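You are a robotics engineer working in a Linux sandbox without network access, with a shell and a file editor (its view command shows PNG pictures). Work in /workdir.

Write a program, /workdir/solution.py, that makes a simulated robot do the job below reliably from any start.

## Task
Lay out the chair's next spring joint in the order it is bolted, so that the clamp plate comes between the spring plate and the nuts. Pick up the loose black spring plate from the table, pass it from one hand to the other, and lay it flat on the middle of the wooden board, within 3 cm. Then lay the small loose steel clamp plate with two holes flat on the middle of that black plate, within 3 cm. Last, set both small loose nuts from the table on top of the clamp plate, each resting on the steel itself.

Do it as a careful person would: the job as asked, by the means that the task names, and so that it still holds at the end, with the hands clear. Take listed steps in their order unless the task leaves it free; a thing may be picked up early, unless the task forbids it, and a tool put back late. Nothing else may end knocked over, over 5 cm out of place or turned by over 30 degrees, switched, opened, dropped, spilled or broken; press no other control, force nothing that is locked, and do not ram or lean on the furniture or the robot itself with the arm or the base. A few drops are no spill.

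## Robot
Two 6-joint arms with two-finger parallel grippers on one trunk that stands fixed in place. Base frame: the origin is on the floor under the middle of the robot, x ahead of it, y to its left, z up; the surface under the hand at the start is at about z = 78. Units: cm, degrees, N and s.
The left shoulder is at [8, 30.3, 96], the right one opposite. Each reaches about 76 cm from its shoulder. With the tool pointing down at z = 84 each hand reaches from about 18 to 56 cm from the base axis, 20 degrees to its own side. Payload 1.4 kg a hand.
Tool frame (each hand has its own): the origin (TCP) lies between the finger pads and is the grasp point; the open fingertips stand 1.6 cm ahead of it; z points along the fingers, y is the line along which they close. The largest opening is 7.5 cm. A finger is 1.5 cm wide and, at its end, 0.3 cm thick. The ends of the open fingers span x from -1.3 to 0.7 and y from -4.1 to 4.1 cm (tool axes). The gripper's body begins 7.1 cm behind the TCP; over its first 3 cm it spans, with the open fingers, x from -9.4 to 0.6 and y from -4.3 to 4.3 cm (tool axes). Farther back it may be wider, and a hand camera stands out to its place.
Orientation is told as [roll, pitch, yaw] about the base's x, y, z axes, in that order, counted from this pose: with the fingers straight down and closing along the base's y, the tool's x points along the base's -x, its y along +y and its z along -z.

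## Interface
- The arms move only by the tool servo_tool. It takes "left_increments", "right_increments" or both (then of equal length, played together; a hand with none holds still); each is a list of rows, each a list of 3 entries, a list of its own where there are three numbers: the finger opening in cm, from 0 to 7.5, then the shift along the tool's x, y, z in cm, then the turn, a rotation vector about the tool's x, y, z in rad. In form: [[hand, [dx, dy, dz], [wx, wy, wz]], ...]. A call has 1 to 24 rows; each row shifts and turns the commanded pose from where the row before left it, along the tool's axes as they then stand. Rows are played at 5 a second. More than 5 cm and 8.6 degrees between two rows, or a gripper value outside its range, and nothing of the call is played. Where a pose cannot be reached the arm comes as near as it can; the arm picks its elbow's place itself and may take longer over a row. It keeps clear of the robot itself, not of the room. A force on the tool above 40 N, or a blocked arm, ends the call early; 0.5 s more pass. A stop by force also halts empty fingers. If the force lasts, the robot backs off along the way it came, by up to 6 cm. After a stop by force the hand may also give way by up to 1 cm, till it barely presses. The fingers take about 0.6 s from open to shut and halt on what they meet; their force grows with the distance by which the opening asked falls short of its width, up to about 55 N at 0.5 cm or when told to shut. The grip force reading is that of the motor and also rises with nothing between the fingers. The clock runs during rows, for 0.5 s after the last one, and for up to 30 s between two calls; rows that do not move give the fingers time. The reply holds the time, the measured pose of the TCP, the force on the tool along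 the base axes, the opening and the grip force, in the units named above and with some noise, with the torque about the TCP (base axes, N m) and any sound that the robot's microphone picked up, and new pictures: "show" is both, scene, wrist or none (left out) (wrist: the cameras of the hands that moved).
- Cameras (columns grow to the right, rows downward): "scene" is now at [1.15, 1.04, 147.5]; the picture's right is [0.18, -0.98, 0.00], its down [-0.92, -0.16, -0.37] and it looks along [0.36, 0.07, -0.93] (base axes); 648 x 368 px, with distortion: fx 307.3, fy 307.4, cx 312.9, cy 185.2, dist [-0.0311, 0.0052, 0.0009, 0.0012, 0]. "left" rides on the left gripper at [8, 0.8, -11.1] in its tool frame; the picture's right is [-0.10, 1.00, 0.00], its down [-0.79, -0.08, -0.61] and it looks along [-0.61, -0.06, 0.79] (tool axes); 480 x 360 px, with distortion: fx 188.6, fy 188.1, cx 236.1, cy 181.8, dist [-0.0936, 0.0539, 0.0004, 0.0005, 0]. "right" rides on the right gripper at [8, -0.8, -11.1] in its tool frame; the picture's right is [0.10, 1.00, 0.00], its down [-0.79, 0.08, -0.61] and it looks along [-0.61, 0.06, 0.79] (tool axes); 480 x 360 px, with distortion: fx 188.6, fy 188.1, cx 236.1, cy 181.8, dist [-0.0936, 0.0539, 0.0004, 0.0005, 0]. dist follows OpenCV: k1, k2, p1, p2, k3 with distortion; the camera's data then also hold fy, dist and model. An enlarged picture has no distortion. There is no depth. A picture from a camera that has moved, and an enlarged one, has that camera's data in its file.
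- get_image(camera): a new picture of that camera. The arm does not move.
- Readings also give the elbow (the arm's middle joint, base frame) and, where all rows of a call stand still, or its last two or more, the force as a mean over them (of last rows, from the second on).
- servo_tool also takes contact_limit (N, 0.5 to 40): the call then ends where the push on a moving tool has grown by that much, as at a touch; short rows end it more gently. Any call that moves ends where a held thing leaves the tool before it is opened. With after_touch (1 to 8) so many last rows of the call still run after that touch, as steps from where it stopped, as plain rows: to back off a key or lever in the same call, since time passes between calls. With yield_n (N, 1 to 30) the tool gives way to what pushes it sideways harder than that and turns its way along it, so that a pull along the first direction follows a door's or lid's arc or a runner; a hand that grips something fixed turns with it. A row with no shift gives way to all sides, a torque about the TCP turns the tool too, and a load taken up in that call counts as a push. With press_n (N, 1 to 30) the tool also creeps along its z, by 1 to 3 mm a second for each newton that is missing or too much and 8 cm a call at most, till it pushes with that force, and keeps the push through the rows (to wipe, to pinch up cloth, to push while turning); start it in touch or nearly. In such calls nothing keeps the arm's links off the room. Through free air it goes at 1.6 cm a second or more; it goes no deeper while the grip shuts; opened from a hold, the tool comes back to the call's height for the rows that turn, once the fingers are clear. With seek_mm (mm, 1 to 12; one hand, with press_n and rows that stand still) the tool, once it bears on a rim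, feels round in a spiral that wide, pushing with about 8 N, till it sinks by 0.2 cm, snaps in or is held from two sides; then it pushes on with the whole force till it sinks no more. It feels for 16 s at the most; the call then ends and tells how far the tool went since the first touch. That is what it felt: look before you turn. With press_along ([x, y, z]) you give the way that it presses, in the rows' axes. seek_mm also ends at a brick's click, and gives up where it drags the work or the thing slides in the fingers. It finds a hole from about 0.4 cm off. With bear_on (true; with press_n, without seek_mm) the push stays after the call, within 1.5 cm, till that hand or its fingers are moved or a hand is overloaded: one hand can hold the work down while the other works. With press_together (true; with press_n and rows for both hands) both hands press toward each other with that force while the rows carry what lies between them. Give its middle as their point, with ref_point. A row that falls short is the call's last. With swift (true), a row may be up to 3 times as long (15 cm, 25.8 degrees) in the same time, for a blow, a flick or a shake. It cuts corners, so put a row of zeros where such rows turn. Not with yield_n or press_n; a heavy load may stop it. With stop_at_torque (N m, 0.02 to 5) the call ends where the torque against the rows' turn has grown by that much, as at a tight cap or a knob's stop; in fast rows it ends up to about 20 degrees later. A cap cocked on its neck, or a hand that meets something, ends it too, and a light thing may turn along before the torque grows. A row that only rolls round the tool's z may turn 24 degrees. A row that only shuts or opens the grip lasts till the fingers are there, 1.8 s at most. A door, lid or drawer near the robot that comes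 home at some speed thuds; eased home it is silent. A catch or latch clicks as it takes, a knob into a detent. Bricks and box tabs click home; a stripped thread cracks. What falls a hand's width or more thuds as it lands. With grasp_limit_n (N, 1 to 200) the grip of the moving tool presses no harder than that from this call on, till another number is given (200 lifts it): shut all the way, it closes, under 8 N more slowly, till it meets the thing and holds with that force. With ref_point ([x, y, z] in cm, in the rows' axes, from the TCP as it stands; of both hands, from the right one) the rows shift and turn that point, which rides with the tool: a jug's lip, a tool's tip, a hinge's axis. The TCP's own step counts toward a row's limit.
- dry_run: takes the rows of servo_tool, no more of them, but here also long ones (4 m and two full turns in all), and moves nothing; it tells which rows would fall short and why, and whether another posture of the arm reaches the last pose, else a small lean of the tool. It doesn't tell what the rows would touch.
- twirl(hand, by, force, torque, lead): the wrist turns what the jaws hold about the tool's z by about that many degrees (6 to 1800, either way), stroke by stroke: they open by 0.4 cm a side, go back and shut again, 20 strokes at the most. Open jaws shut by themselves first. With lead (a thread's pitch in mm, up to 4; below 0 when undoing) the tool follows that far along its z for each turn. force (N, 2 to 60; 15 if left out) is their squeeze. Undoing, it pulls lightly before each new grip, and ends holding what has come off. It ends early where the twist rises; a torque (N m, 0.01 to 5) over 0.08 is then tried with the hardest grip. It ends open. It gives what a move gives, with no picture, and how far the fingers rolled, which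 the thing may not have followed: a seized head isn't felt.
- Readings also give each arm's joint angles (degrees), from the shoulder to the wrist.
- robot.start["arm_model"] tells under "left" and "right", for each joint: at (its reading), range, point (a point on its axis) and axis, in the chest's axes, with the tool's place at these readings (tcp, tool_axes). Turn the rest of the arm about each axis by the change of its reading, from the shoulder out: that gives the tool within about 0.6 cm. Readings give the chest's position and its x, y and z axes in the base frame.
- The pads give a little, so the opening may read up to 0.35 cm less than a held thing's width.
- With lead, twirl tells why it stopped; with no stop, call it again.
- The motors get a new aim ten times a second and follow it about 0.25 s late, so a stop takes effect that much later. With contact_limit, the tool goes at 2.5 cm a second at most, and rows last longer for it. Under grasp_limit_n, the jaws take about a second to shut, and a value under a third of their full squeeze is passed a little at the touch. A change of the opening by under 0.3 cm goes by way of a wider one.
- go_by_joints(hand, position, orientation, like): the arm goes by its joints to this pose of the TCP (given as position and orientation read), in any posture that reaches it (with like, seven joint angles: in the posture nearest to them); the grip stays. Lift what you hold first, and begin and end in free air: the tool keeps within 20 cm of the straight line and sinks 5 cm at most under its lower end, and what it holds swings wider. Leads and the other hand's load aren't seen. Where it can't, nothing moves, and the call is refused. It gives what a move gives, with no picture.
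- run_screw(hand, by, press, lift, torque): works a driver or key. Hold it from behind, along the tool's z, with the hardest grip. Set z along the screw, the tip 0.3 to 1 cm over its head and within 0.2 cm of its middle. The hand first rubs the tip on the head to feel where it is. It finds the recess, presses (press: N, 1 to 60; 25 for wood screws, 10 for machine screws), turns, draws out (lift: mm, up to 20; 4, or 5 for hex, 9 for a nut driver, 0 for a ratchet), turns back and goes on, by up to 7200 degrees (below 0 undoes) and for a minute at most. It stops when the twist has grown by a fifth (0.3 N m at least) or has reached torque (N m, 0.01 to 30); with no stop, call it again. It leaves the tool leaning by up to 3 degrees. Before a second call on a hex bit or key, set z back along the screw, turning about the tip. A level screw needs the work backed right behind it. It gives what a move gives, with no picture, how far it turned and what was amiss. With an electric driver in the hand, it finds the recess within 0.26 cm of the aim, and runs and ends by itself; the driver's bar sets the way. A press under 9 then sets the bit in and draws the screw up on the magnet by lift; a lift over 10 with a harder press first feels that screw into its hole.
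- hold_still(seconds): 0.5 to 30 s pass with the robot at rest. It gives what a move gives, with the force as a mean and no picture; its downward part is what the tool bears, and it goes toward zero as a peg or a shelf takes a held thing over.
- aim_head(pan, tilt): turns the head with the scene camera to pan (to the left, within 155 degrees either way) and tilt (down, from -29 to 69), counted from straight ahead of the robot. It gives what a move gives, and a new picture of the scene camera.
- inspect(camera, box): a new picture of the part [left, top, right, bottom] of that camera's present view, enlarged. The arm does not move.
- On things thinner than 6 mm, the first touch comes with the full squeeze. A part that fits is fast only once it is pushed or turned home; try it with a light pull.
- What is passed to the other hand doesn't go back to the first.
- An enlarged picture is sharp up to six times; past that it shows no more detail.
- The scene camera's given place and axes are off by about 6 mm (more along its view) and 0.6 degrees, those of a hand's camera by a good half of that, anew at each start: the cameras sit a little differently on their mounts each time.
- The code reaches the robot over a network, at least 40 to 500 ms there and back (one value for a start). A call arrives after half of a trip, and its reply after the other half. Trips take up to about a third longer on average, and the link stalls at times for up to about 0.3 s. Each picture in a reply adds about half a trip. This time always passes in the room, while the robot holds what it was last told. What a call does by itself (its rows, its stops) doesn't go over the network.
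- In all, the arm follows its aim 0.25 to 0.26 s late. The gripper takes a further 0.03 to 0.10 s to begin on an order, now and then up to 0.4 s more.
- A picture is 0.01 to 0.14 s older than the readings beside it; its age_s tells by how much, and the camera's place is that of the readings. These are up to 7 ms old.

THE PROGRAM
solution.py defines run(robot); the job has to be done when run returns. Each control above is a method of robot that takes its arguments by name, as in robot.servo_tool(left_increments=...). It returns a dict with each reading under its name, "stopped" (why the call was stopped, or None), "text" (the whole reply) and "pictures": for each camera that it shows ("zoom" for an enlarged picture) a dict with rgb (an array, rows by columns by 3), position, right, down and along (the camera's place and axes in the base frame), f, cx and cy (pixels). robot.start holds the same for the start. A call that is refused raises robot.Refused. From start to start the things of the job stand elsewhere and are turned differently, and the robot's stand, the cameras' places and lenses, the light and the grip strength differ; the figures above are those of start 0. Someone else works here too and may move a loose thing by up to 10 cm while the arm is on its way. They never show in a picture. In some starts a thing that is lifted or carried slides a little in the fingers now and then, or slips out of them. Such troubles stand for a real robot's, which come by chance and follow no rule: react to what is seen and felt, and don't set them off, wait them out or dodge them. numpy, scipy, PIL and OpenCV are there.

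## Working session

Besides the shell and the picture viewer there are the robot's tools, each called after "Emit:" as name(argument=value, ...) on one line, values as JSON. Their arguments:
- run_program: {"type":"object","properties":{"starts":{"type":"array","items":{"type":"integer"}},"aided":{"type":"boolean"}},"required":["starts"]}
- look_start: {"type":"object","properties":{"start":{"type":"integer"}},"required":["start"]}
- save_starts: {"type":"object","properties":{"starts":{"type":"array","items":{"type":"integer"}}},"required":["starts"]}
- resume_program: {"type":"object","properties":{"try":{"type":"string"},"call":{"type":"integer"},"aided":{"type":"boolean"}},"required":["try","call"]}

Start 0 reads:
time: 0.0
left_position: [35.27, 35.62, 95.46]
left_orientation: [0.5, -0.3, -0.6]
left_wrist_force: [-0.4, -1.0, -0.3]
left_torque: [0.01, 0.01, -0.02]
left_gripper_width: 7.5
left_gripper_force: 0.1
left_joint angles: [-9.2, 15.0, 0.0, 93.3, 71.4, 90.4, -9.8]
left_elbow: [14.71, 31.37, 121.63]
right_position: [27.18, -0.19, 95.52]
right_orientation: [0.5, 0.1, 0.2]
right_wrist_force: [0.8, 0.3, -1.0]
right_torque: [-0.01, 0.03, 0.0]
right_gripper_width: 7.5
right_gripper_force: 0.1
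right_joint angles: [49.2, 26.9, 0.0, 76.8, 76.0, 89.6, 49.0]
right_elbow: [14.79, -19.57, 119.69]
chest position: [0.01, -0.01, 96.0]
chest axes: [[1.0, -0.0002, 0.0], [0.0002, 1.0, 0.0], [0.0, 0.0, 1.0]]
head pan, tilt: [10.2, 68.5]
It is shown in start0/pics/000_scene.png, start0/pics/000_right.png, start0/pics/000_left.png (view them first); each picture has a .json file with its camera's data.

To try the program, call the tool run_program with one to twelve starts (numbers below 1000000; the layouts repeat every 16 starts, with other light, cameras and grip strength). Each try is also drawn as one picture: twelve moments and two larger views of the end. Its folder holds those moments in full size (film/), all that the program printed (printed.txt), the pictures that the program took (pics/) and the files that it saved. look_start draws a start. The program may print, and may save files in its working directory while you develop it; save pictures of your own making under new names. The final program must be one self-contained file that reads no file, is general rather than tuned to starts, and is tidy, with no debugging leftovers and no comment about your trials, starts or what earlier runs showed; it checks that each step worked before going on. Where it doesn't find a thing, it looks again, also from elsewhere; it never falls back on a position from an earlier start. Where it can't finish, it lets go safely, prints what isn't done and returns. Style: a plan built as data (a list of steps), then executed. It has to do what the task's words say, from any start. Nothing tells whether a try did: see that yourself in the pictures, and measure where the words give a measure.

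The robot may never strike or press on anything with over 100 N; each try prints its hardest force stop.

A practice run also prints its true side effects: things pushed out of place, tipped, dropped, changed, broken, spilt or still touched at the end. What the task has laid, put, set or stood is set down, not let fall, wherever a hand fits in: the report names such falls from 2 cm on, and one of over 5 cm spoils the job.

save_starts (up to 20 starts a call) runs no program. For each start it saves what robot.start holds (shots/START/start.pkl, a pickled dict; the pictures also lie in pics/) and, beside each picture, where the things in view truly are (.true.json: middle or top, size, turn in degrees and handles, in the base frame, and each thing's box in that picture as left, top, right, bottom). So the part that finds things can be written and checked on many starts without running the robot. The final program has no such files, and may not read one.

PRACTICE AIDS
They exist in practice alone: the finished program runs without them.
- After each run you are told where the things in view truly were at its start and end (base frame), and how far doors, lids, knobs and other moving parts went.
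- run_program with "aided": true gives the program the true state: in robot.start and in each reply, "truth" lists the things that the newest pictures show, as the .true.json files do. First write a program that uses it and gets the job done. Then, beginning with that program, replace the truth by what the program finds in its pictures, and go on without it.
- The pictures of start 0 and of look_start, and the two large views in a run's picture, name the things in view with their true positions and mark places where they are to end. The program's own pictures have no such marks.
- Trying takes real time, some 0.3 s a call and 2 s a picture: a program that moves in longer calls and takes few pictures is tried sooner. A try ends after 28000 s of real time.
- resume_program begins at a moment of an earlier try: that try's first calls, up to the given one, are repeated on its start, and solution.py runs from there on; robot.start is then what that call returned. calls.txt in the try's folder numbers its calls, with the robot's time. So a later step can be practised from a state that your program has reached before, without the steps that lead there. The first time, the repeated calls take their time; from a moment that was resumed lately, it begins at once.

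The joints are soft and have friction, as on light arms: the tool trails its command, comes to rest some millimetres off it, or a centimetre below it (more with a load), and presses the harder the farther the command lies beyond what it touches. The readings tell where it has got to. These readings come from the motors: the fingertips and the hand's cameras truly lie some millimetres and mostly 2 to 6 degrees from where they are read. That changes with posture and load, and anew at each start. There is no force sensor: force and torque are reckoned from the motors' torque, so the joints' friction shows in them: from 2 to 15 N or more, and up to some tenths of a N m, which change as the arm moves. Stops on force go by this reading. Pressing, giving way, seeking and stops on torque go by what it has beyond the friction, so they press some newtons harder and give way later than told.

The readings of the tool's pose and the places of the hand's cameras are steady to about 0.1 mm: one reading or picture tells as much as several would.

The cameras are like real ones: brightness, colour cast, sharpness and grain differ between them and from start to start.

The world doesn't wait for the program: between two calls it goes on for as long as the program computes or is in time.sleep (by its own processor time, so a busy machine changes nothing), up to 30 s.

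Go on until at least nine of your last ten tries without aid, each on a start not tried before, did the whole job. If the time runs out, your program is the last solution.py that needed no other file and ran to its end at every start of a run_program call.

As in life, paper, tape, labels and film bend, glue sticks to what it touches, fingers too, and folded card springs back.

```bash
cd /workdir; ls -laR . | head -50; cat start0/pics/*.json
```

```text
.:
total 16
drwxr-xr-x  4 agent agent 4096 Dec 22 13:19 .
drwxr-xr-x 22 root  root  4096 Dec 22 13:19 ..
drwxr-xr-x  2 agent agent 4096 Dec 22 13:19 pics
drwxr-xr-x  3 agent agent 4096 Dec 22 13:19 start0

./pics:
total 8
drwxr-xr-x 2 agent agent 4096 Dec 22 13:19 .
drwxr-xr-x 4 agent agent 4096 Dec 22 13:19 ..

./start0:
total 12
drwxr-xr-x 3 agent agent 4096 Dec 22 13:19 .
drwxr-xr-x 4 agent agent 4096 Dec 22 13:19 ..
drwxr-xr-x 2 agent agent 4096 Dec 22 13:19 pics

./start0/pics:
total 804
drwxr-xr-x 2 agent agent   4096 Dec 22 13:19 .
drwxr-xr-x 3 agent agent   4096 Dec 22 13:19 ..
-rw-r--r-- 1 agent agent    274 Jan  1  1970 000_left.json
-rw-r--r-- 1 agent agent 241959 Jan  1  1970 000_left.png
-rw-r--r-- 1 agent agent    273 Jan  1  1970 000_right.json
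-rw-r--r-- 1 agent agent 221315 Jan  1  1970 000_right.png
-rw-r--r-- 1 agent agent    271 Jan  1  1970 000_scene.json
-rw-r--r-- 1 agent agent 330304 Jan  1  1970 000_scene.png
{"position": [27.07, 36.37, 106.51], "right": [0.1062, 0.9943, 0.0098], "down": [0.7837, -0.0898, 0.6147], "along": [0.612, -0.0576, -0.7888], "f": 188.6, "cx": 236.1, "cy": 181.8, "fy": 188.1, "dist": [-0.0936, 0.0539, 0.0004, 0.0005, 0], "model": "radial", "age_s": 0.017}{"position": [19.26, -1.17, 106.63], "right": [-0.1026, 0.9946, 0.0103], "down": [0.7884, 0.0751, 0.6105], "along": [0.6065, 0.0708, -0.792], "f": 188.6, "cx": 236.1, "cy": 181.8, "fy": 188.1, "dist": [-0.0936, 0.0539, 0.0004, 0.0005, 0], "model": "radial", "age_s": 0.015}{"position": [1.15, 1.04, 147.5], "right": [0.1773, -0.9842, 0.0], "down": [-0.9154, -0.1649, -0.3672], "along": [0.3614, 0.0651, -0.9301], "f": 307.3, "cx": 312.9, "cy": 185.2, "fy": 307.4, "dist": [-0.0311, 0.0052, 0.0009, 0.0012, 0], "model": "radial", "age_s": 0.016}
```

View /workdir/start0/pics/000_scene.png

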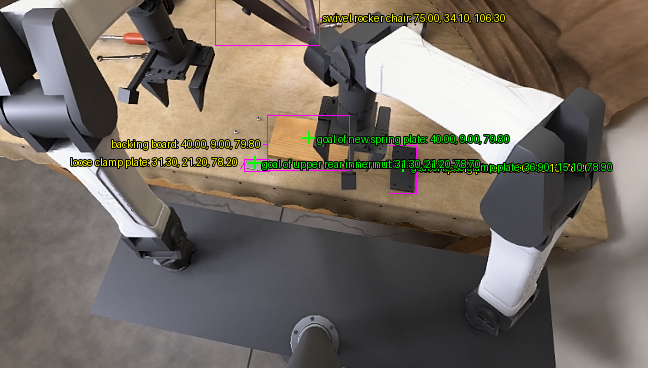

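View /workdir/start0/pics/000_right.png

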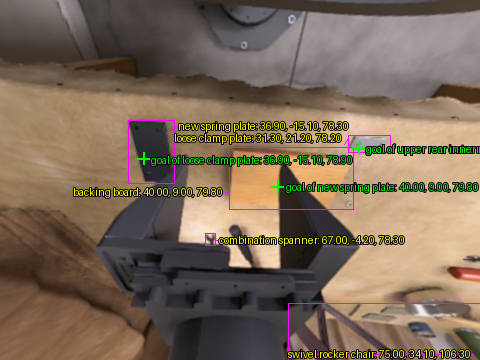

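View /workdir/start0/pics/000_left.png

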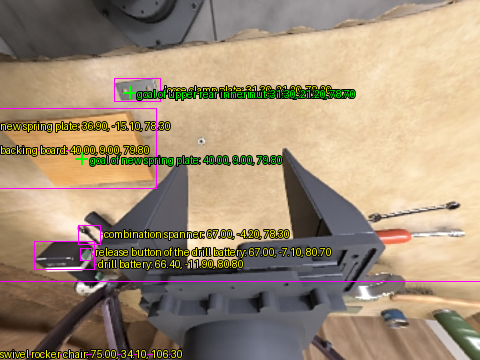

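Emit:
save_starts(starts=[0,1,2,3,4,5,6,7,8,9,10,11,12,13,14,15])

```text
shots/0: start.pkl, pics/000_scene.true.json, pics/000_right.true.json, pics/000_left.true.json
shots/1: start.pkl, pics/000_scene.true.json, pics/000_right.true.json, pics/000_left.true.json
shots/2: start.pkl, pics/000_scene.true.json, pics/000_right.true.json, pics/000_left.true.json
shots/3: start.pkl, pics/000_scene.true.json, pics/000_right.true.json, pics/000_left.true.json
shots/4: start.pkl, pics/000_scene.true.json, pics/000_right.true.json, pics/000_left.true.json
shots/5: start.pkl, pics/000_scene.true.json, pics/000_right.true.json, pics/000_left.true.json
shots/6: start.pkl, pics/000_scene.true.json, pics/000_right.true.json, pics/000_left.true.json
shots/7: start.pkl, pics/000_scene.true.json, pics/000_right.true.json, pics/000_left.true.json
shots/8: start.pkl, pics/000_scene.true.json, pics/000_right.true.json, pics/000_left.true.json
shots/9: start.pkl, pics/000_scene.true.json, pics/000_right.true.json, pics/000_left.true.json
shots/10: start.pkl, pics/000_scene.true.json, pics/000_right.true.json, pics/000_left.true.json
shots/11: start.pkl, pics/000_scene.true.json, pics/000_right.true.json, pics/000_left.true.json
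shots/12: start.pkl, pics/000_scene.true.json, pics/000_right.true.json, pics/000_left.true.json
shots/13: start.pkl, pics/000_scene.true.json, pics/000_right.true.json, pics/000_left.true.json
shots/14: start.pkl, pics/000_scene.true.json, pics/000_right.true.json, pics/000_left.true.json
shots/15: start.pkl, pics/000_scene.true.json, pics/000_right.true.json, pics/000_left.true.json
```

```bash
cd /workdir; ls -R shots | head -40; ls pics | head; cat shots/0/*scene*.true.json shots/0/pics/*scene*.true.json; nproc; free -g; python -c "import cv2,scipy,numpy,sys;print(cv2.__version__,scipy.__version__,numpy.__version__,sys.version)"; pip list 2>/dev/null
```

```text
shots:
0
1
10
11
12
13
14
15
2
3
4
5
6
7
8
9

shots/0:
pics
start.pkl

shots/0/pics:
000_left.json
000_left.png
000_left.true.json
000_right.json
000_right.png
000_right.true.json
000_scene.json
000_scene.png
000_scene.true.json

shots/1:
pics
start.pkl

shots/1/pics:
000_left.json
000_left.png
{"time_s": 0.0, "things": [{"name": "new spring plate", "centre": [36.9, -15.1, 78.3], "size": [12.3, 5.9, 0.6], "yaw": 0.0, "tilt": 0, "foot_top_z": [78.0, 78.6], "box": [389, 145, 416, 193]}, {"name": "backing board", "top": [40.0, 9.0, 79.8], "size": [18.0, 10.0], "yaw": -90.0, "box": [267, 115, 349, 170]}, {"name": "loose clamp plate", "centre": [31.3, 21.2, 78.2], "size": [2.4, 5.8, 0.4], "yaw": 0.0, "tilt": 0, "foot_top_z": [78.0, 78.4], "box": [244, 159, 269, 171]}, {"name": "swivel rocker chair", "centre": [75.0, 34.1, 106.3], "size": [61.7, 61.7, 16.8], "yaw": -114.0, "tilt": 49, "foot_top_z": [70.3, 142.2], "box": [215, -12, 319, 45]}, {"name": "combination spanner", "centre": [67.0, -4.2, 78.3], "size": [16.3, 2.5, 0.7], "yaw": -172.0, "tilt": 0, "foot_top_z": [78.0, 78.7]}, {"name": "release button of the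 drill battery", "centre": [67.0, -7.1, 80.7], "moves": "slides", "axis": [-0.05, -1.0, 0.01], "now": -0.0, "shut_open": [0.0, 0.2]}, {"name": "drill battery", "centre": [66.4, -11.9, 80.8], "size": [9.5, 5.5, 4.2], "yaw": 87.0, "tilt": 90, "foot_top_z": [78.0, 83.6]}]}2
               total        used        free      shared  buff/cache   available
Mem:               3           0           3           0           0           3
Swap:              0           0           0
4.12.0 1.16.1 2.3.5 3.13.15 (main, Aug  5 2026, 12:25:43) [GCC 15.3.0]cat: 'shots/0/*scene*.true.json': No such file or directory
```

```bash
cd /workdir; cat > /tmp/a.py <<'E'
import json,pickle,numpy as np
for s in range(16):
    d=pickle.load(open(f'shots/{s}/start.pkl','rb'))
    if s==0:
        for k,v in d.items():
            if k!='pictures': print(k,':',v)
        print({k:(v if k!='rgb' else v.shape) for k,v in d['pictures']['scene'].items()})
    th={}
    for c in ['scene','left','right']:
        for t in json.load(open(f'shots/{s}/pics/000_{c}.true.json'))['things']:
            th[t['name']]=t
    print('---',s,d['left_position'],d['right_position'],d['head pan, tilt'] if 'head pan, tilt' in d else '', d['pictures']['scene']['position'])
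    for n,t in th.items():
        print('   ',n,t.get('centre',t.get('top')),t.get('size'),t.get('yaw'))
E
python /tmp/a.py
```

```text
stopped : None
text : time: 0.0
left_position: [35.27, 35.62, 95.46]
left_orientation: [0.5, -0.3, -0.6]
left_wrist_force: [-0.4, -1.0, -0.3]
left_torque: [0.01, 0.01, -0.02]
left_gripper_width: 7.5
left_gripper_force: 0.1
left_joint angles: [-9.2, 15.0, 0.0, 93.3, 71.4, 90.4, -9.8]
left_elbow: [14.71, 31.37, 121.63]
right_position: [27.18, -0.19, 95.52]
right_orientation: [0.5, 0.1, 0.2]
right_wrist_force: [0.8, 0.3, -1.0]
right_torque: [-0.01, 0.03, 0.0]
right_gripper_width: 7.5
right_gripper_force: 0.1
right_joint angles: [49.2, 26.9, 0.0, 76.8, 76.0, 89.6, 49.0]
right_elbow: [14.79, -19.57, 119.69]
chest position: [0.01, -0.01, 96.0]
chest axes: [[1.0, -0.0002, 0.0], [0.0002, 1.0, 0.0], [0.0, 0.0, 1.0]]
head pan, tilt: [10.2, 68.5]
time : 0.0
left_position : [35.27, 35.62, 95.46]
left_orientation : [0.5, -0.3, -0.6]
left_wrist_force : [-0.4, -1.0, -0.3]
left_torque : [0.01, 0.01, -0.02]
left_gripper_width : 7.5
left_gripper_force : 0.1
left_joint angles : [-9.2, 15.0, 0.0, 93.3, 71.4, 90.4, -9.8]
left_elbow : [14.71, 31.37, 121.63]
right_position : [27.18, -0.19, 95.52]
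right_orientation : [0.5, 0.1, 0.2]
right_wrist_force : [0.8, 0.3, -1.0]
right_torque : [-0.01, 0.03, 0.0]
right_gripper_width : 7.5
right_gripper_force : 0.1
right_joint angles : [49.2, 26.9, 0.0, 76.8, 76.0, 89.6, 49.0]
right_elbow : [14.79, -19.57, 119.69]
chest position : [0.01, -0.01, 96.0]
chest axes : [[1.0, -0.0002, 0.0], [0.0002, 1.0, 0.0], [0.0, 0.0, 1.0]]
head pan, tilt : [10.2, 68.5]
arm_model : {'left': {'at': [-9.23, 14.99, 0.0, 93.26, 71.4, 90.4, -9.8], 'range': [[-148.0, 173.0], [-88.0, 118.0], [0.0, 0.0], [2.0, 175.0], [-88.0, 88.0], [2.0, 178.0], [-118.0, 118.0]], 'point': [[6.0, 30.0, -4.09], [7.97, 30.32, 0.0], [7.97, 30.32, 0.0], [14.71, 31.41, 25.5], [39.53, 35.44, 23.53], [43.48, 36.09, 16.15], [39.6, 35.48, 12.6]], 'axis': [[0.0, 0.0, -1.0], [-0.1603, 0.9871, 0.0], [0.0, 0.0, 0.0], [-0.1603, 0.9871, 0.0], [-0.1603, 0.9871, 0.0], [0.987, 0.1603, 0.0061], [-0.0049, -0.0079, 1.0]], 'slides': [False, False, False, False, False, False, False], 'tcp': [35.26, 35.63, -0.52], 'tool_axes': [[-0.9999, 0.01, -0.0049], [0.01, 0.9999, 0.008], [0.0049, 0.0079, -1.0]]}, 'right': {'at': [49.21, 26.95, 0.0, 76.79, 75.98, 89.58, 48.99], 'range': [[-148.0, 173.0], [-88.0, 118.0], [0.0, 0.0], [2.0, 175.0], [-88.0, 88.0], [2.0, 178.0], [-118.0, 118.0]], 'point': [[6.0, -30.0, -4.09], [7.3, -28.48, 0.0], [7.3, -28.48, 0.0], [15.12, -19.43, 23.53], [31.6, -0.33, 23.54], [34.21, 2.69, 16.16], [31.62, -0.27, 12.61]], 'axis': [[0.0, 0.0, 1.0], [-0.7571, 0.6533, 0.0], [0.0, 0.0, 0.0], [-0.7571, 0.6533, 0.0], [-0.7571, 0.6533, 0.0], [-0.6533, -0.7571, -0.005], [-0.0024, 0.0086, -1.0]], 'slides': [False, False, False, False, False, False, False], 'tcp': [27.19, -0.18, -0.48], 'tool_axes': [[-1.0, -0.0038, 0.0023], [-0.0038, 1.0, 0.0086], [-0.0024, 0.0086, -1.0]]}}
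{'position': array([  1.15,   1.04, 147.5 ]), 'right': array([ 0.1773, -0.9842,  0.    ]), 'down': array([-0.9154, -0.1649, -0.3672]), 'along': array([ 0.3614,  0.0651, -0.9301]), 'f': 307.3, 'cx': 312.9, 'cy': 185.2, 'fy': 307.4, 'dist': array([-0.0311,  0.0052,  0.0009,  0.0012,  0.    ]), 'model': 'radial', 'age_s': 0.016, 'rgb': (368, 648, 3)}
--- 0 [35.27, 35.62, 95.46] [27.18, -0.19, 95.52] [10.2, 68.5] [  1.15   1.04 147.5 ]
    new spring plate [36.9, -15.1, 78.3] [12.3, 5.9, 0.6] 0.0
    backing board [40.0, 9.0, 79.8] [18.0, 10.0] -90.0
    loose clamp plate [31.3, 21.2, 78.2] [2.4, 5.8, 0.4] 0.0
    swivel rocker chair [75.0, 34.1, 106.3] [61.7, 61.7, 16.8] -114.0
    combination spanner [67.0, -4.2, 78.3] [16.3, 2.5, 0.7] -172.0
    release button of the drill battery [67.0, -7.1, 80.7] None None
    drill battery [66.4, -11.9, 80.8] [9.5, 5.5, 4.2] 87.0
--- 1 [33.83, 28.8, 95.42] [26.27, -7.87, 98.62] [15.5, 53.9] [  2.8    2.05 149.24]
    new spring plate [35.7, -25.7, 78.3] [12.3, 5.9, 0.6] 0.0
    backing board [40.0, 4.0, 79.8] [18.0, 10.0] -90.0
    loose clamp plate [33.5, 21.0, 78.2] [2.4, 5.8, 0.4] 0.0
    swivel rocker chair [75.0, 29.1, 106.3] [61.7, 61.7, 16.8] -114.0
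    release button of the drill battery [67.0, -12.1, 80.7] None None
    combination spanner [67.0, -9.2, 78.3] [16.3, 2.5, 0.7] -172.0
    drill battery [66.4, -16.9, 80.8] [9.5, 5.5, 4.2] 87.0
--- 2 [29.65, 15.34, 97.67] [31.44, -10.92, 98.18] [-13.6, 56.0] [  2.63  -1.75 148.96]
    new spring plate [48.1, -37.3, 78.3] [12.3, 5.9, 0.6] 0.0
    backing board [50.0, 4.0, 79.8] [18.0, 10.0] -90.0
    loose clamp plate [43.0, 18.0, 78.2] [2.4, 5.8, 0.4] 0.0
--- 3 [28.13, 18.19, 100.16] [35.42, -48.22, 95.53] [-7.5, 63.4] [  1.87  -0.85 148.04]
    new spring plate [42.0, -36.4, 78.3] [12.3, 5.9, 0.6] 0.0
    backing board [45.0, 4.0, 79.8] [18.0, 10.0] -90.0
    loose clamp plate [37.0, 20.5, 78.2] [2.4, 5.8, 0.4] 0.0
--- 4 [29.03, 16.65, 98.93] [31.82, -10.23, 95.48] [-8.8, 68.8] [  1.14  -0.89 147.47]
    new spring plate [46.5, -32.1, 78.3] [12.3, 5.9, 0.6] 0.0
    backing board [50.0, 4.0, 79.8] [18.0, 10.0] -90.0
    loose clamp plate [41.1, 17.9, 78.2] [2.4, 5.8, 0.4] 0.0
--- 5 [33.06, 21.48, 95.43] [29.65, -41.03, 99.27] [12.2, 55.4] [  2.73   1.59 149.03]
    new spring plate [42.5, -28.9, 78.3] [12.3, 5.9, 0.6] 0.0
    backing board [45.0, 9.0, 79.8] [18.0, 10.0] -90.0
    loose clamp plate [36.6, 21.5, 78.2] [2.4, 5.8, 0.4] 0.0
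--- 6 [34.17, 29.94, 95.41] [26.77, -5.36, 98.16] [-6.6, 58.8] [  2.46  -0.82 148.6 ]
    new spring plate [37.7, -17.8, 78.3] [12.3, 5.9, 0.6] 0.0
    backing board [40.0, 4.0, 79.8] [18.0, 10.0] -90.0
    loose clamp plate [32.2, 21.9, 78.2] [2.4, 5.8, 0.4] 0.0
    swivel rocker chair [75.0, 29.1, 106.3] [61.7, 61.7, 16.8] -114.0
    combination spanner [67.0, -9.2, 78.3] [16.3, 2.5, 0.7] -172.0
    release button of the drill battery [67.0, -12.1, 80.7] None None
    drill battery [66.4, -16.9, 80.8] [9.5, 5.5, 4.2] 87.0
--- 7 [35.58, 17.27, 95.48] [27.97, -44.12, 95.24] [5.9, 65.2] [  2.09   0.7  146.91]
    new spring plate [46.5, -20.4, 78.3] [12.3, 5.9, 0.6] 0.0
    backing board [50.0, -1.0, 79.8] [18.0, 10.0] -90.0
    loose clamp plate [41.1, 15.8, 78.2] [2.4, 5.8, 0.4] 0.0
--- 8 [28.2, 17.62, 102.33] [29.32, -41.22, 97.32] [-13.2, 68.4] [  1.11  -1.34 147.51]
    new spring plate [38.4, -23.5, 78.3] [12.3, 5.9, 0.6] 0.0
    backing board [40.0, 4.0, 79.8] [18.0, 10.0] -90.0
    loose clamp plate [32.8, 21.8, 78.2] [2.4, 5.8, 0.4] 0.0
--- 9 [29.79, 15.08, 98.41] [26.7, -45.85, 95.29] [-9.6, 50.0] [  3.36  -1.34 149.75]
    new spring plate [41.2, -41.9, 78.3] [12.3, 5.9, 0.6] 0.0
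    backing board [45.0, -1.0, 79.8] [18.0, 10.0] -90.0
    loose clamp plate [36.4, 15.1, 78.2] [2.4, 5.8, 0.4] 0.0
--- 10 [33.09, 21.41, 97.73] [27.9, -43.86, 95.22] [6.2, 54.8] [  2.92   0.83 149.1 ]
    new spring plate [43.7, -19.7, 78.3] [12.3, 5.9, 0.6] 0.0
    backing board [45.0, -1.0, 79.8] [18.0, 10.0] -90.0
    loose clamp plate [38.0, 13.0, 78.2] [2.4, 5.8, 0.4] 0.0
--- 11 [33.99, 19.98, 95.42] [28.38, -43.02, 99.77] [7.0, 55.2] [  2.88   0.91 149.06]
    new spring plate [42.1, -30.2, 78.3] [12.3, 5.9, 0.6] 0.0
    backing board [45.0, 4.0, 79.8] [18.0, 10.0] -90.0
    loose clamp plate [36.5, 16.7, 78.2] [2.4, 5.8, 0.4] 0.0
--- 12 [32.66, 22.29, 98.2] [28.32, -43.37, 100.81] [9.1, 59.9] [  2.28   1.09 148.46]
    new spring plate [45.8, -31.6, 78.3] [12.3, 5.9, 0.6] 0.0
    backing board [50.0, 4.0, 79.8] [18.0, 10.0] -90.0
    loose clamp plate [41.4, 18.3, 78.2] [2.4, 5.8, 0.4] 0.0
--- 13 [30.24, 14.07, 98.4] [27.82, -44.38, 95.22] [-19.4, 56.9] [  2.31  -2.44 148.84]
    new spring plate [41.1, -23.7, 78.3] [12.3, 5.9, 0.6] 0.0
    backing board [45.0, -1.0, 79.8] [18.0, 10.0] -90.0
    loose clamp plate [37.0, 13.3, 78.2] [2.4, 5.8, 0.4] 0.0
--- 14 [29.0, 16.52, 98.77] [26.77, -45.21, 101.33] [-4.8, 68.8] [  1.18  -0.49 147.47]
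    new spring plate [36.6, -40.1, 78.3] [12.3, 5.9, 0.6] 0.0
    backing board [40.0, -1.0, 79.8] [18.0, 10.0] -90.0
    loose clamp plate [32.5, 16.8, 78.2] [2.4, 5.8, 0.4] 0.0
--- 15 [32.51, 22.14, 95.4] [32.48, -7.63, 95.45] [-27.0, 60.4] [  1.56  -3.13 148.39]
    new spring plate [43.3, -27.5, 78.3] [12.3, 5.9, 0.6] 0.0
    backing board [45.0, 4.0, 79.8] [18.0, 10.0] -90.0
    loose clamp plate [37.8, 19.9, 78.2] [2.4, 5.8, 0.4] 0.0
    combination spanner [72.0, -9.2, 78.3] [16.3, 2.5, 0.7] -172.0
    drill battery [71.4, -16.9, 80.8] [9.5, 5.5, 4.2] 87.0
```

```bash
cd /workdir; cat > /tmp/b.py <<'E'
import json,pickle,numpy as np,cv2
ims=[cv2.imread(f'shots/{s}/pics/000_scene.png') for s in range(16)]
for k in range(2):
    cv2.imwrite(f'/tmp/m{k}.png',np.vstack([np.hstack(ims[k*8+2*i:k*8+2*i+2]) for i in range(4)]))
cv2.imwrite('/tmp/s0.png',cv2.resize(ims[0],None,fx=2.5,fy=2.5,interpolation=cv2.INTER_CUBIC))
E
python /tmp/b.py
```

```text
(no output)
```

View /tmp/m0.png

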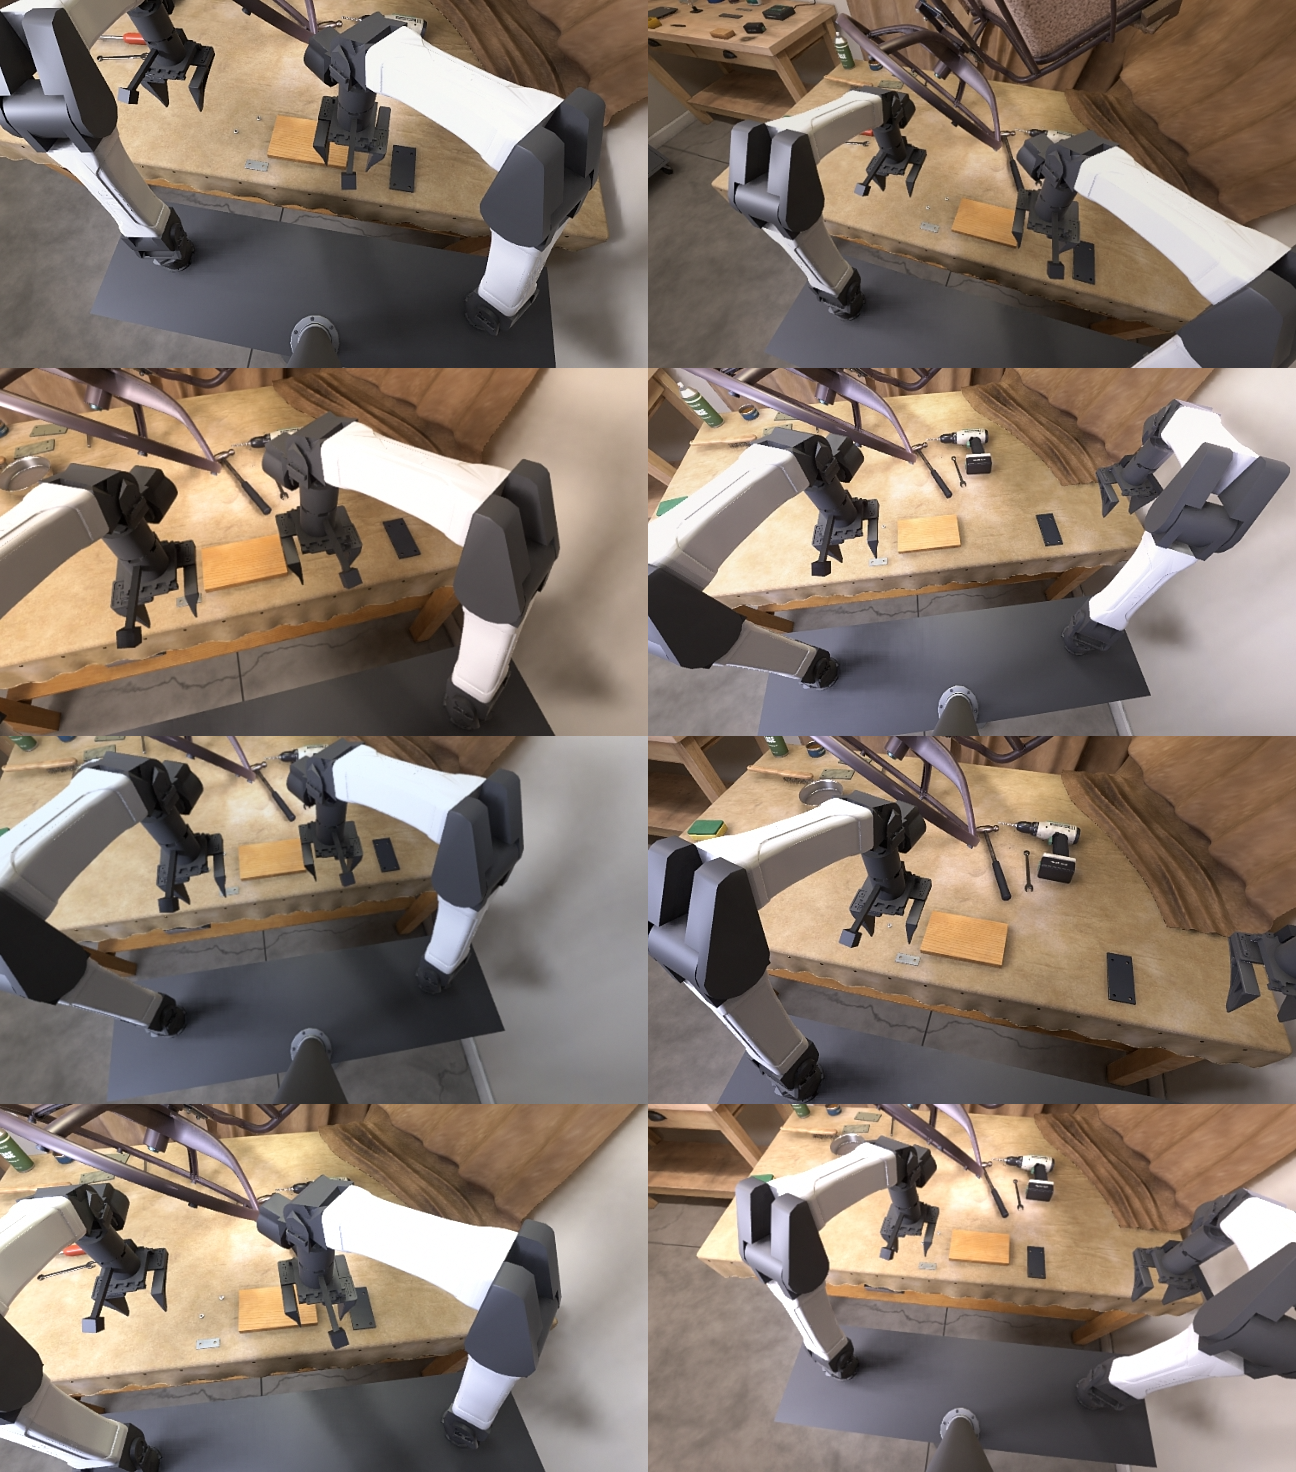

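View /tmp/m1.png

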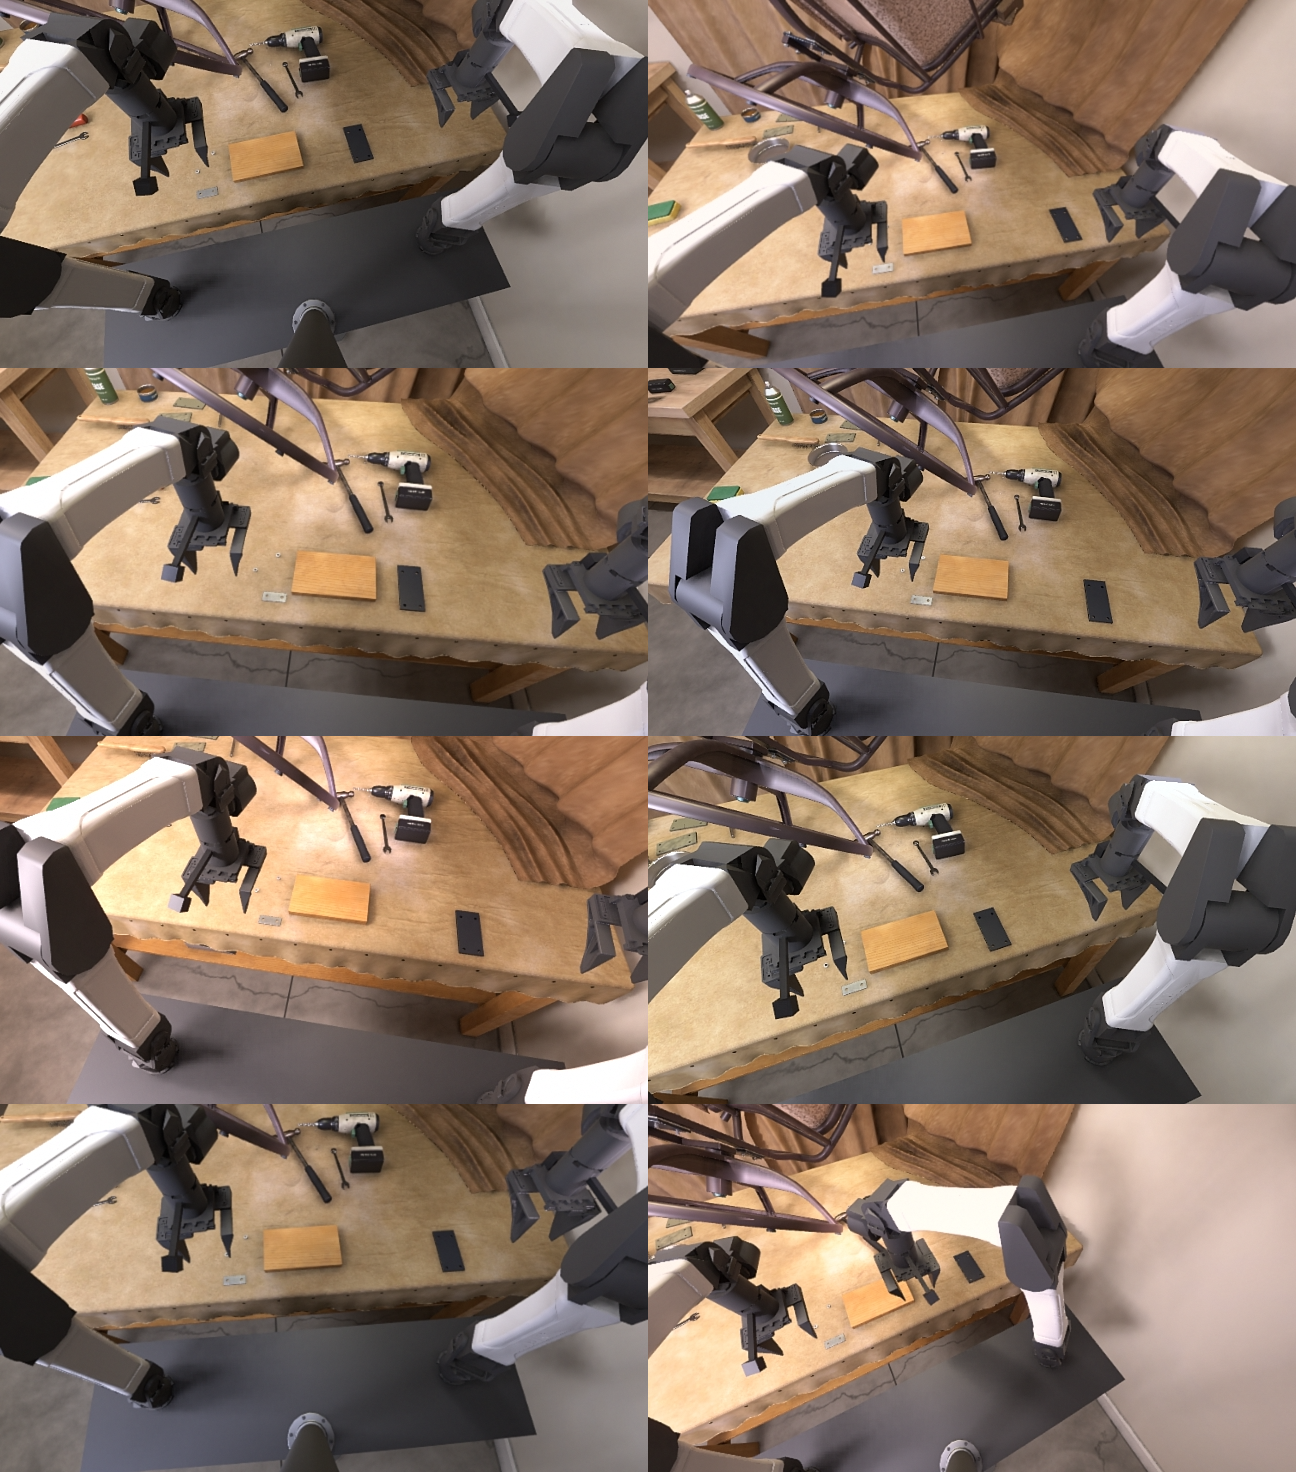

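View /tmp/s0.png

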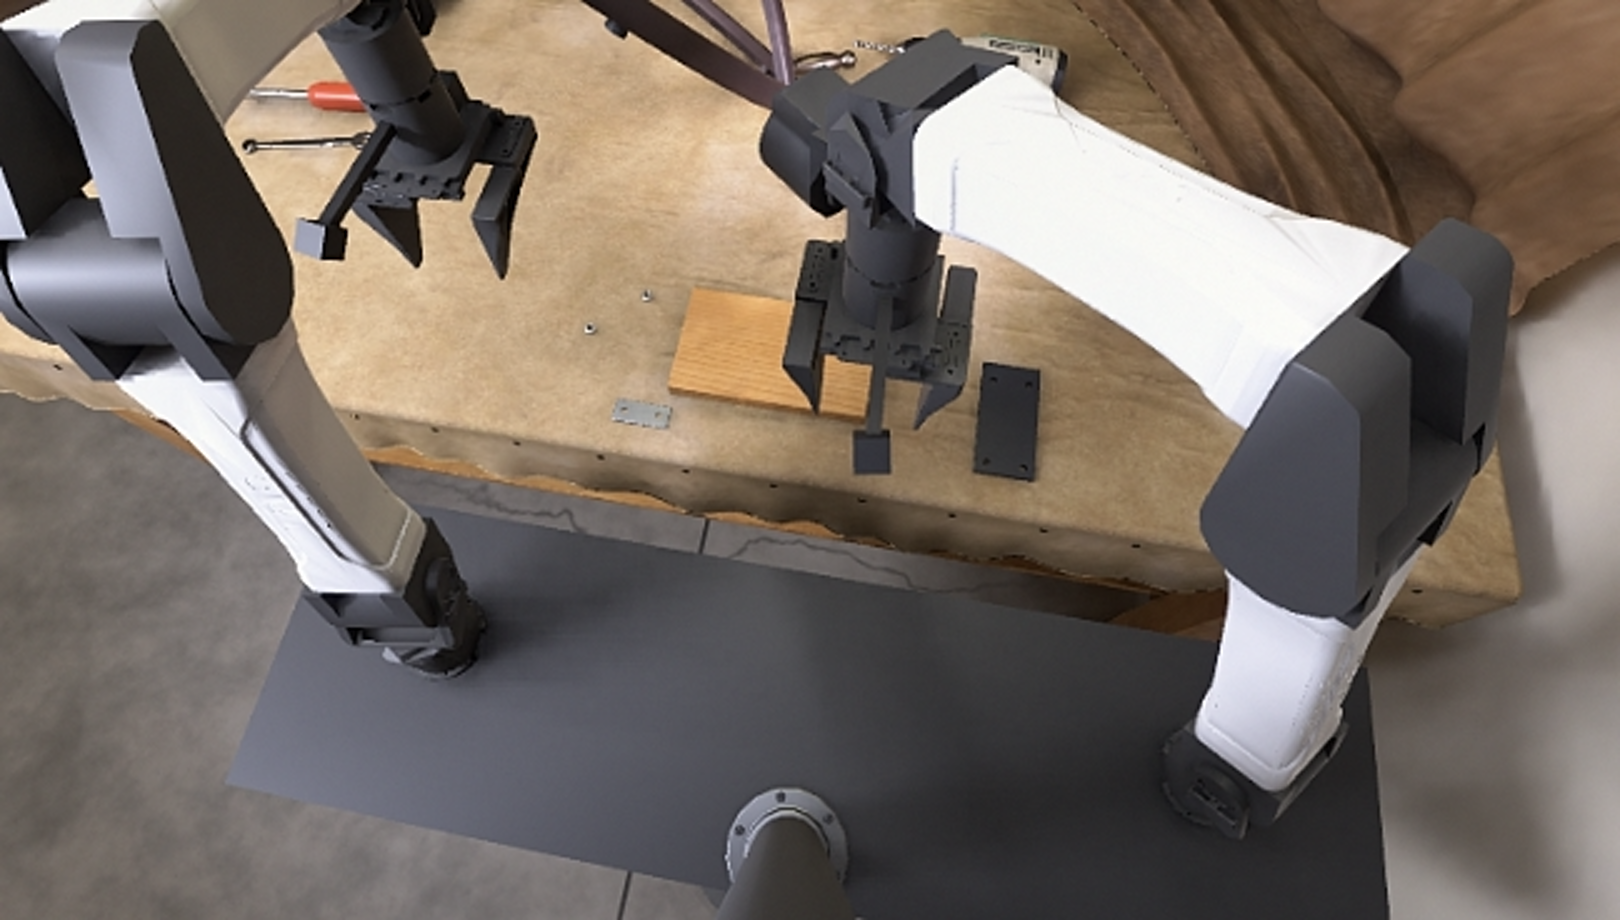

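```bash
cd /workdir; mkdir -p dev; cat > dev/base.py <<'E'
import numpy as np, cv2, pickle
from scipy.spatial.transform import Rotation as Rot
R0=np.diag([-1.,1.,-1.])
def rot(rpy): return Rot.from_euler('xyz',rpy,degrees=True).as_matrix()@R0
class Arms:
    def __init__(s,robot):
        s.r=robot; s.last=robot.start; s.log=[]
        s.p={h:np.array(s.last[h+'_position'],float) for h in('left','right')}
        s.R={h:rot(s.last[h+'_orientation']) for h in('left','right')}
        s.g={h:7.5 for h in('left','right')}
    def move(s,goals,step=3.0,ang=7.0,settle=0,**kw):
        n=1
        for h,(p,R,g) in goals.items():
            n=max(n,int(np.ceil(np.linalg.norm(np.array(p)-s.p[h])/step)),int(np.ceil(np.degrees(Rot.from_matrix(s.R[h].T@R).magnitude())/ang)))
        rows={}
        for h,(p,R,g) in goals.items():
            w=Rot.from_matrix(s.R[h].T@R).as_rotvec()/n; d=(np.array(p)-s.p[h])/n; Rc=s.R[h]; rr=[]
            if g is not None: s.g[h]=g
            for i in range(n):
                rr.append([s.g[h],(Rc.T@d).tolist(),w.tolist()]); Rc=Rc@Rot.from_rotvec(w).as_matrix()
            rr+= [[s.g[h],[0,0,0],[0,0,0]]]*settle
            rows[h]=rr; s.p[h]=np.array(p,float); s.R[h]=R
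        for i in range(0,n+settle,24):
            s.last=s.r.servo_tool(**{h+'_increments':rr[i:i+24] for h,rr in rows.items()},**kw)
        for h in goals:
            L=s.last
            print(h,'cmd',np.round(s.p[h],2),'read',L[h+'_position'],L[h+'_orientation'],'F',L[h+'_wrist_force'],'w',L[h+'_gripper_width'],L[h+'_gripper_force'],L['stopped'],'t',L['time'])
        return s.last
    def keep(s,name,rep):
        s.log.append((name,rep,dict(s.last,pictures=None)))
        pickle.dump(s.log,open('log.pkl','wb'))
def project(c,P):
    d=np.atleast_2d(P)-c['position']; M=np.array([c['right'],c['down'],c['along']]); q=d@M.T
    K=np.array([[c['f'],0,c['cx']],[0,c.get('fy',c['f']),c['cy']],[0,0,1]])
    return cv2.projectPoints(q,np.zeros(3),np.zeros(3),K,np.array(c.get('dist',np.zeros(5)),float))[0][:,0]
E
cat dev/base.py > solution.py; cat >> solution.py <<'E'
def run(robot):
    A=Arms(robot)
    print(robot.start.get('truth'))
    A.move({'left':([28,42,96],rot([0,0,0]),None),'right':([28,-42,96],rot([0,0,0]),None)})
    print(A.last['text'])
    r=robot.aim_head(pan=0,tilt=60); A.keep('head',r); print(r['text']); print(r['truth'])
    c=r['pictures']['scene']
    for n,P in [('nuts',[38,23,78]),('board',[40,9,79]),('plate',[37,-15,78])]:
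        u,v=project(c,P)[0]
        z=robot.inspect(camera='scene',box=[int(u-54),int(v-40),int(u+54),int(v+40)]); A.keep(n,z)
        print(z['text'],{k:(v if k!='rgb' else v.shape) for k,v in z['pictures']['zoom'].items()}); print(z.get('truth'))
    A.move({'left':([36,24,86],rot([0,0,0]),None)},show='wrist'); A.keep('l1',A.last); print(A.last['truth'])
    z=robot.inspect(camera='left',box=[140,60,340,210]); A.keep('l1z',z)
    print(z['text'],{k:(v if k!='rgb' else v.shape) for k,v in z['pictures']['zoom'].items()}); print(z.get('truth'))
    for g in (5,2.5,0):
        A.move({'left':([36,24,86],rot([0,0,0]),g)},settle=2,show='wrist'); A.keep('l2',A.last)
        z=robot.inspect(camera='left',box=[140,60,340,210]); A.keep('l2z',z)
    A.move({'left':([36,20,100],rot([-90,0,0]),7.5)})
    A.move({'right':([36,-5,100],rot([90,0,0])@Rot.from_euler('z',-90,degrees=True).as_matrix(),7.5)},show='both'); A.keep('side',A.last)
    for n,P in [('L',[36,24,100]),('R',[36,-9,100])]:
        u,v=project(c,P)[0]
        z=robot.inspect(camera='scene',box=[int(u-80),int(v-60),int(u+80),int(v+60)]); A.keep(n,z)
E
```

```text
(no output)
```

Emit:
run_program(starts=[0], aided=true)

```text
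start 0: the program ran to its end; ended at 19 s after 17 calls; force stops 0; side effects: none; picture: runs/002_start0/film.png
truly, at the start (base frame, cm): new spring plate middle [36.9, -15.1, 78.3], turned 0.0 degrees; backing board top [40.0, 9.0, 79.8], turned -90.0 degrees; loose clamp plate middle [31.3, 21.2, 78.2], turned 0.0 degrees; swivel rocker chair middle [75.0, 34.1, 106.3], turned -114.0 degrees; combination spanner middle [67.0, -4.2, 78.3], turned -172.0 degrees; release button of the drill battery middle [67.0, -7.1, 80.7], slid to -0.0 (shut 0.0, open 0.2); drill battery middle [66.4, -11.9, 80.8], turned 87.0 degrees
truly, at the end (base frame, cm): new spring plate middle [36.9, -15.1, 78.3], turned 0.0 degrees; backing board top [40.0, 9.0, 79.8], turned -90.0 degrees; loose clamp plate middle [31.3, 21.2, 78.2], turned 0.0 degrees; upper rear outer nut middle [40.0, 29.0, 78.3], turned -90.0 degrees; upper rear inner nut middle [45.0, 24.0, 78.3], turned -90.0 degrees; release button of the drill battery middle [67.0, -7.1, 80.7], slid to -0.0 (shut 0.0, open 0.2); drill battery middle [66.4, -11.9, 80.8], turned 87.0 degrees; combination spanner middle [67.0, -4.2, 78.3], turned -172.0 degrees; swivel rocker chair middle [75.0, 34.1, 106.3], turned -114.0 degrees; ball-pein hammer middle [68.2, 6.2, 79.3], turned -158.0 degrees
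truly, parts that move: release button of the drill battery slides from 0 (shut) to 2 (open) mm: -0 at the start, -0 to -0 on the way, -0 at the end
4.0, 78.3], 'size': [1.3, 1.1, 0.6], 'yaw': -90.0, 'tilt': 0, 'foot_top_z': [78.0, 78.6]}, {'name': 'ball-pein hammer', 'centre': [68.2, 6.2, 79.3], 'size': [29.8, 10.0, 2.7], 'yaw': -158.0, 'tilt': 1, 'foot_top_z': [77.9, 80.7]}, {'name': 'combination spanner', 'centre': [67.0, -4.2, 78.3], 'size': [16.3, 2.5, 0.7], 'yaw': -172.0, 'tilt': 0, 'foot_top_z': [78.0, 78.7]}, {'name': 'release button of the drill battery', 'centre': [67.0, -7.1, 80.7], 'moves': 'slides', 'axis': [-0.05, -1.0, 0.01], 'now': -0.0, 'shut_open': [0.0, 0.2]}]
2.29 times; it has an f, cx and cy of its own {'position': array([27.63, 24.91, 97.26]), 'right': array([ 0.0977,  0.9953, -0.0027]), 'down': array([ 0.7893, -0.0759,  0.6094]), 'along': array([ 0.6063, -0.0617, -0.7929]), 'f': 432.1, 'cx': 230.9, 'cy': 291.9, 'age_s': 0.028, 'rgb': (358, 480, 3)}
[{'name': 'new spring plate', 'centre': [36.9, -15.1, 78.3], 'size': [12.3, 5.9, 0.6], 'yaw': 0.0, 'tilt': 0, 'foot_top_z': [78.0, 78.6]}, {'name': 'backing board', 'top': [40.0, 9.0, 79.8], 'size': [18.0, 10.0], 'yaw': -90.0}, {'name': 'loose clamp plate', 'centre': [31.3, 21.2, 78.2], 'size': [2.4, 5.8, 0.4], 'yaw': 0.0, 'tilt': 0, 'foot_top_z': [78.0, 78.4]}, {'name': 'upper rear outer nut', 'centre': [40.0, 29.0, 78.3], 'size': [1.3, 1.1, 0.6], 'yaw': -90.0, 'tilt': 0, 'foot_top_z': [78.0, 78.6]}, {'name': 'upper rear inner nut', 'centre': [45.0, 24.0, 78.3], 'size': [1.3, 1.1, 0.6], 'yaw': -90.0, 'tilt': 0, 'foot_top_z': [78.0, 78.6]}, {'name': 'ball-pein hammer', 'centre': [68.2, 6.2, 79.3], 'size': [29.8, 10.0, 2.7], 'yaw': -158.0, 'tilt': 1, 'foot_top_z': [77.9, 80.7]}, {'name': 'combination spanner',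 'centre': [67.0, -4.2, 78.3], 'size': [16.3, 2.5, 0.7], 'yaw': -172.0, 'tilt': 0, 'foot_top_z': [78.0, 78.7]}, {'name': 'release button of the drill battery', 'centre': [67.0, -7.1, 80.7], 'moves': 'slides', 'axis': [-0.05, -1.0, 0.01], 'now': -0.0, 'shut_open': [0.0, 0.2]}]
left cmd [36. 24. 86.] read [35.75, 24.11, 86.19] [-0.2, 0.2, -0.1] F [-3.6, 1.2, -0.3] w 4.98 0.1 None t 8.4
left cmd [36. 24. 86.] read [35.76, 24.11, 86.19] [-0.3, 0.2, -0.1] F [-2.9, 1.1, -0.4] w 2.48 0.1 None t 9.9
left cmd [36. 24. 86.] read [35.77, 24.11, 86.2] [-0.3, 0.2, -0.1] F [-4.1, 1.5, -0.2] w 0.0 42.9 None t 11.3
left cmd [ 36.  20. 100.] read [35.9, 20.32, 97.6] [-75.2, -1.3, -0.1] F [-3.9, -2.9, -0.6] w 7.46 0.2 None t 14.4
right cmd [ 36.  -5. 100.] read [36.23, -5.14, 100.4] [-111.4, -89.0, -159.2] F [-0.4, -0.5, 3.2] w 7.5 0.1 None t 18.5
```

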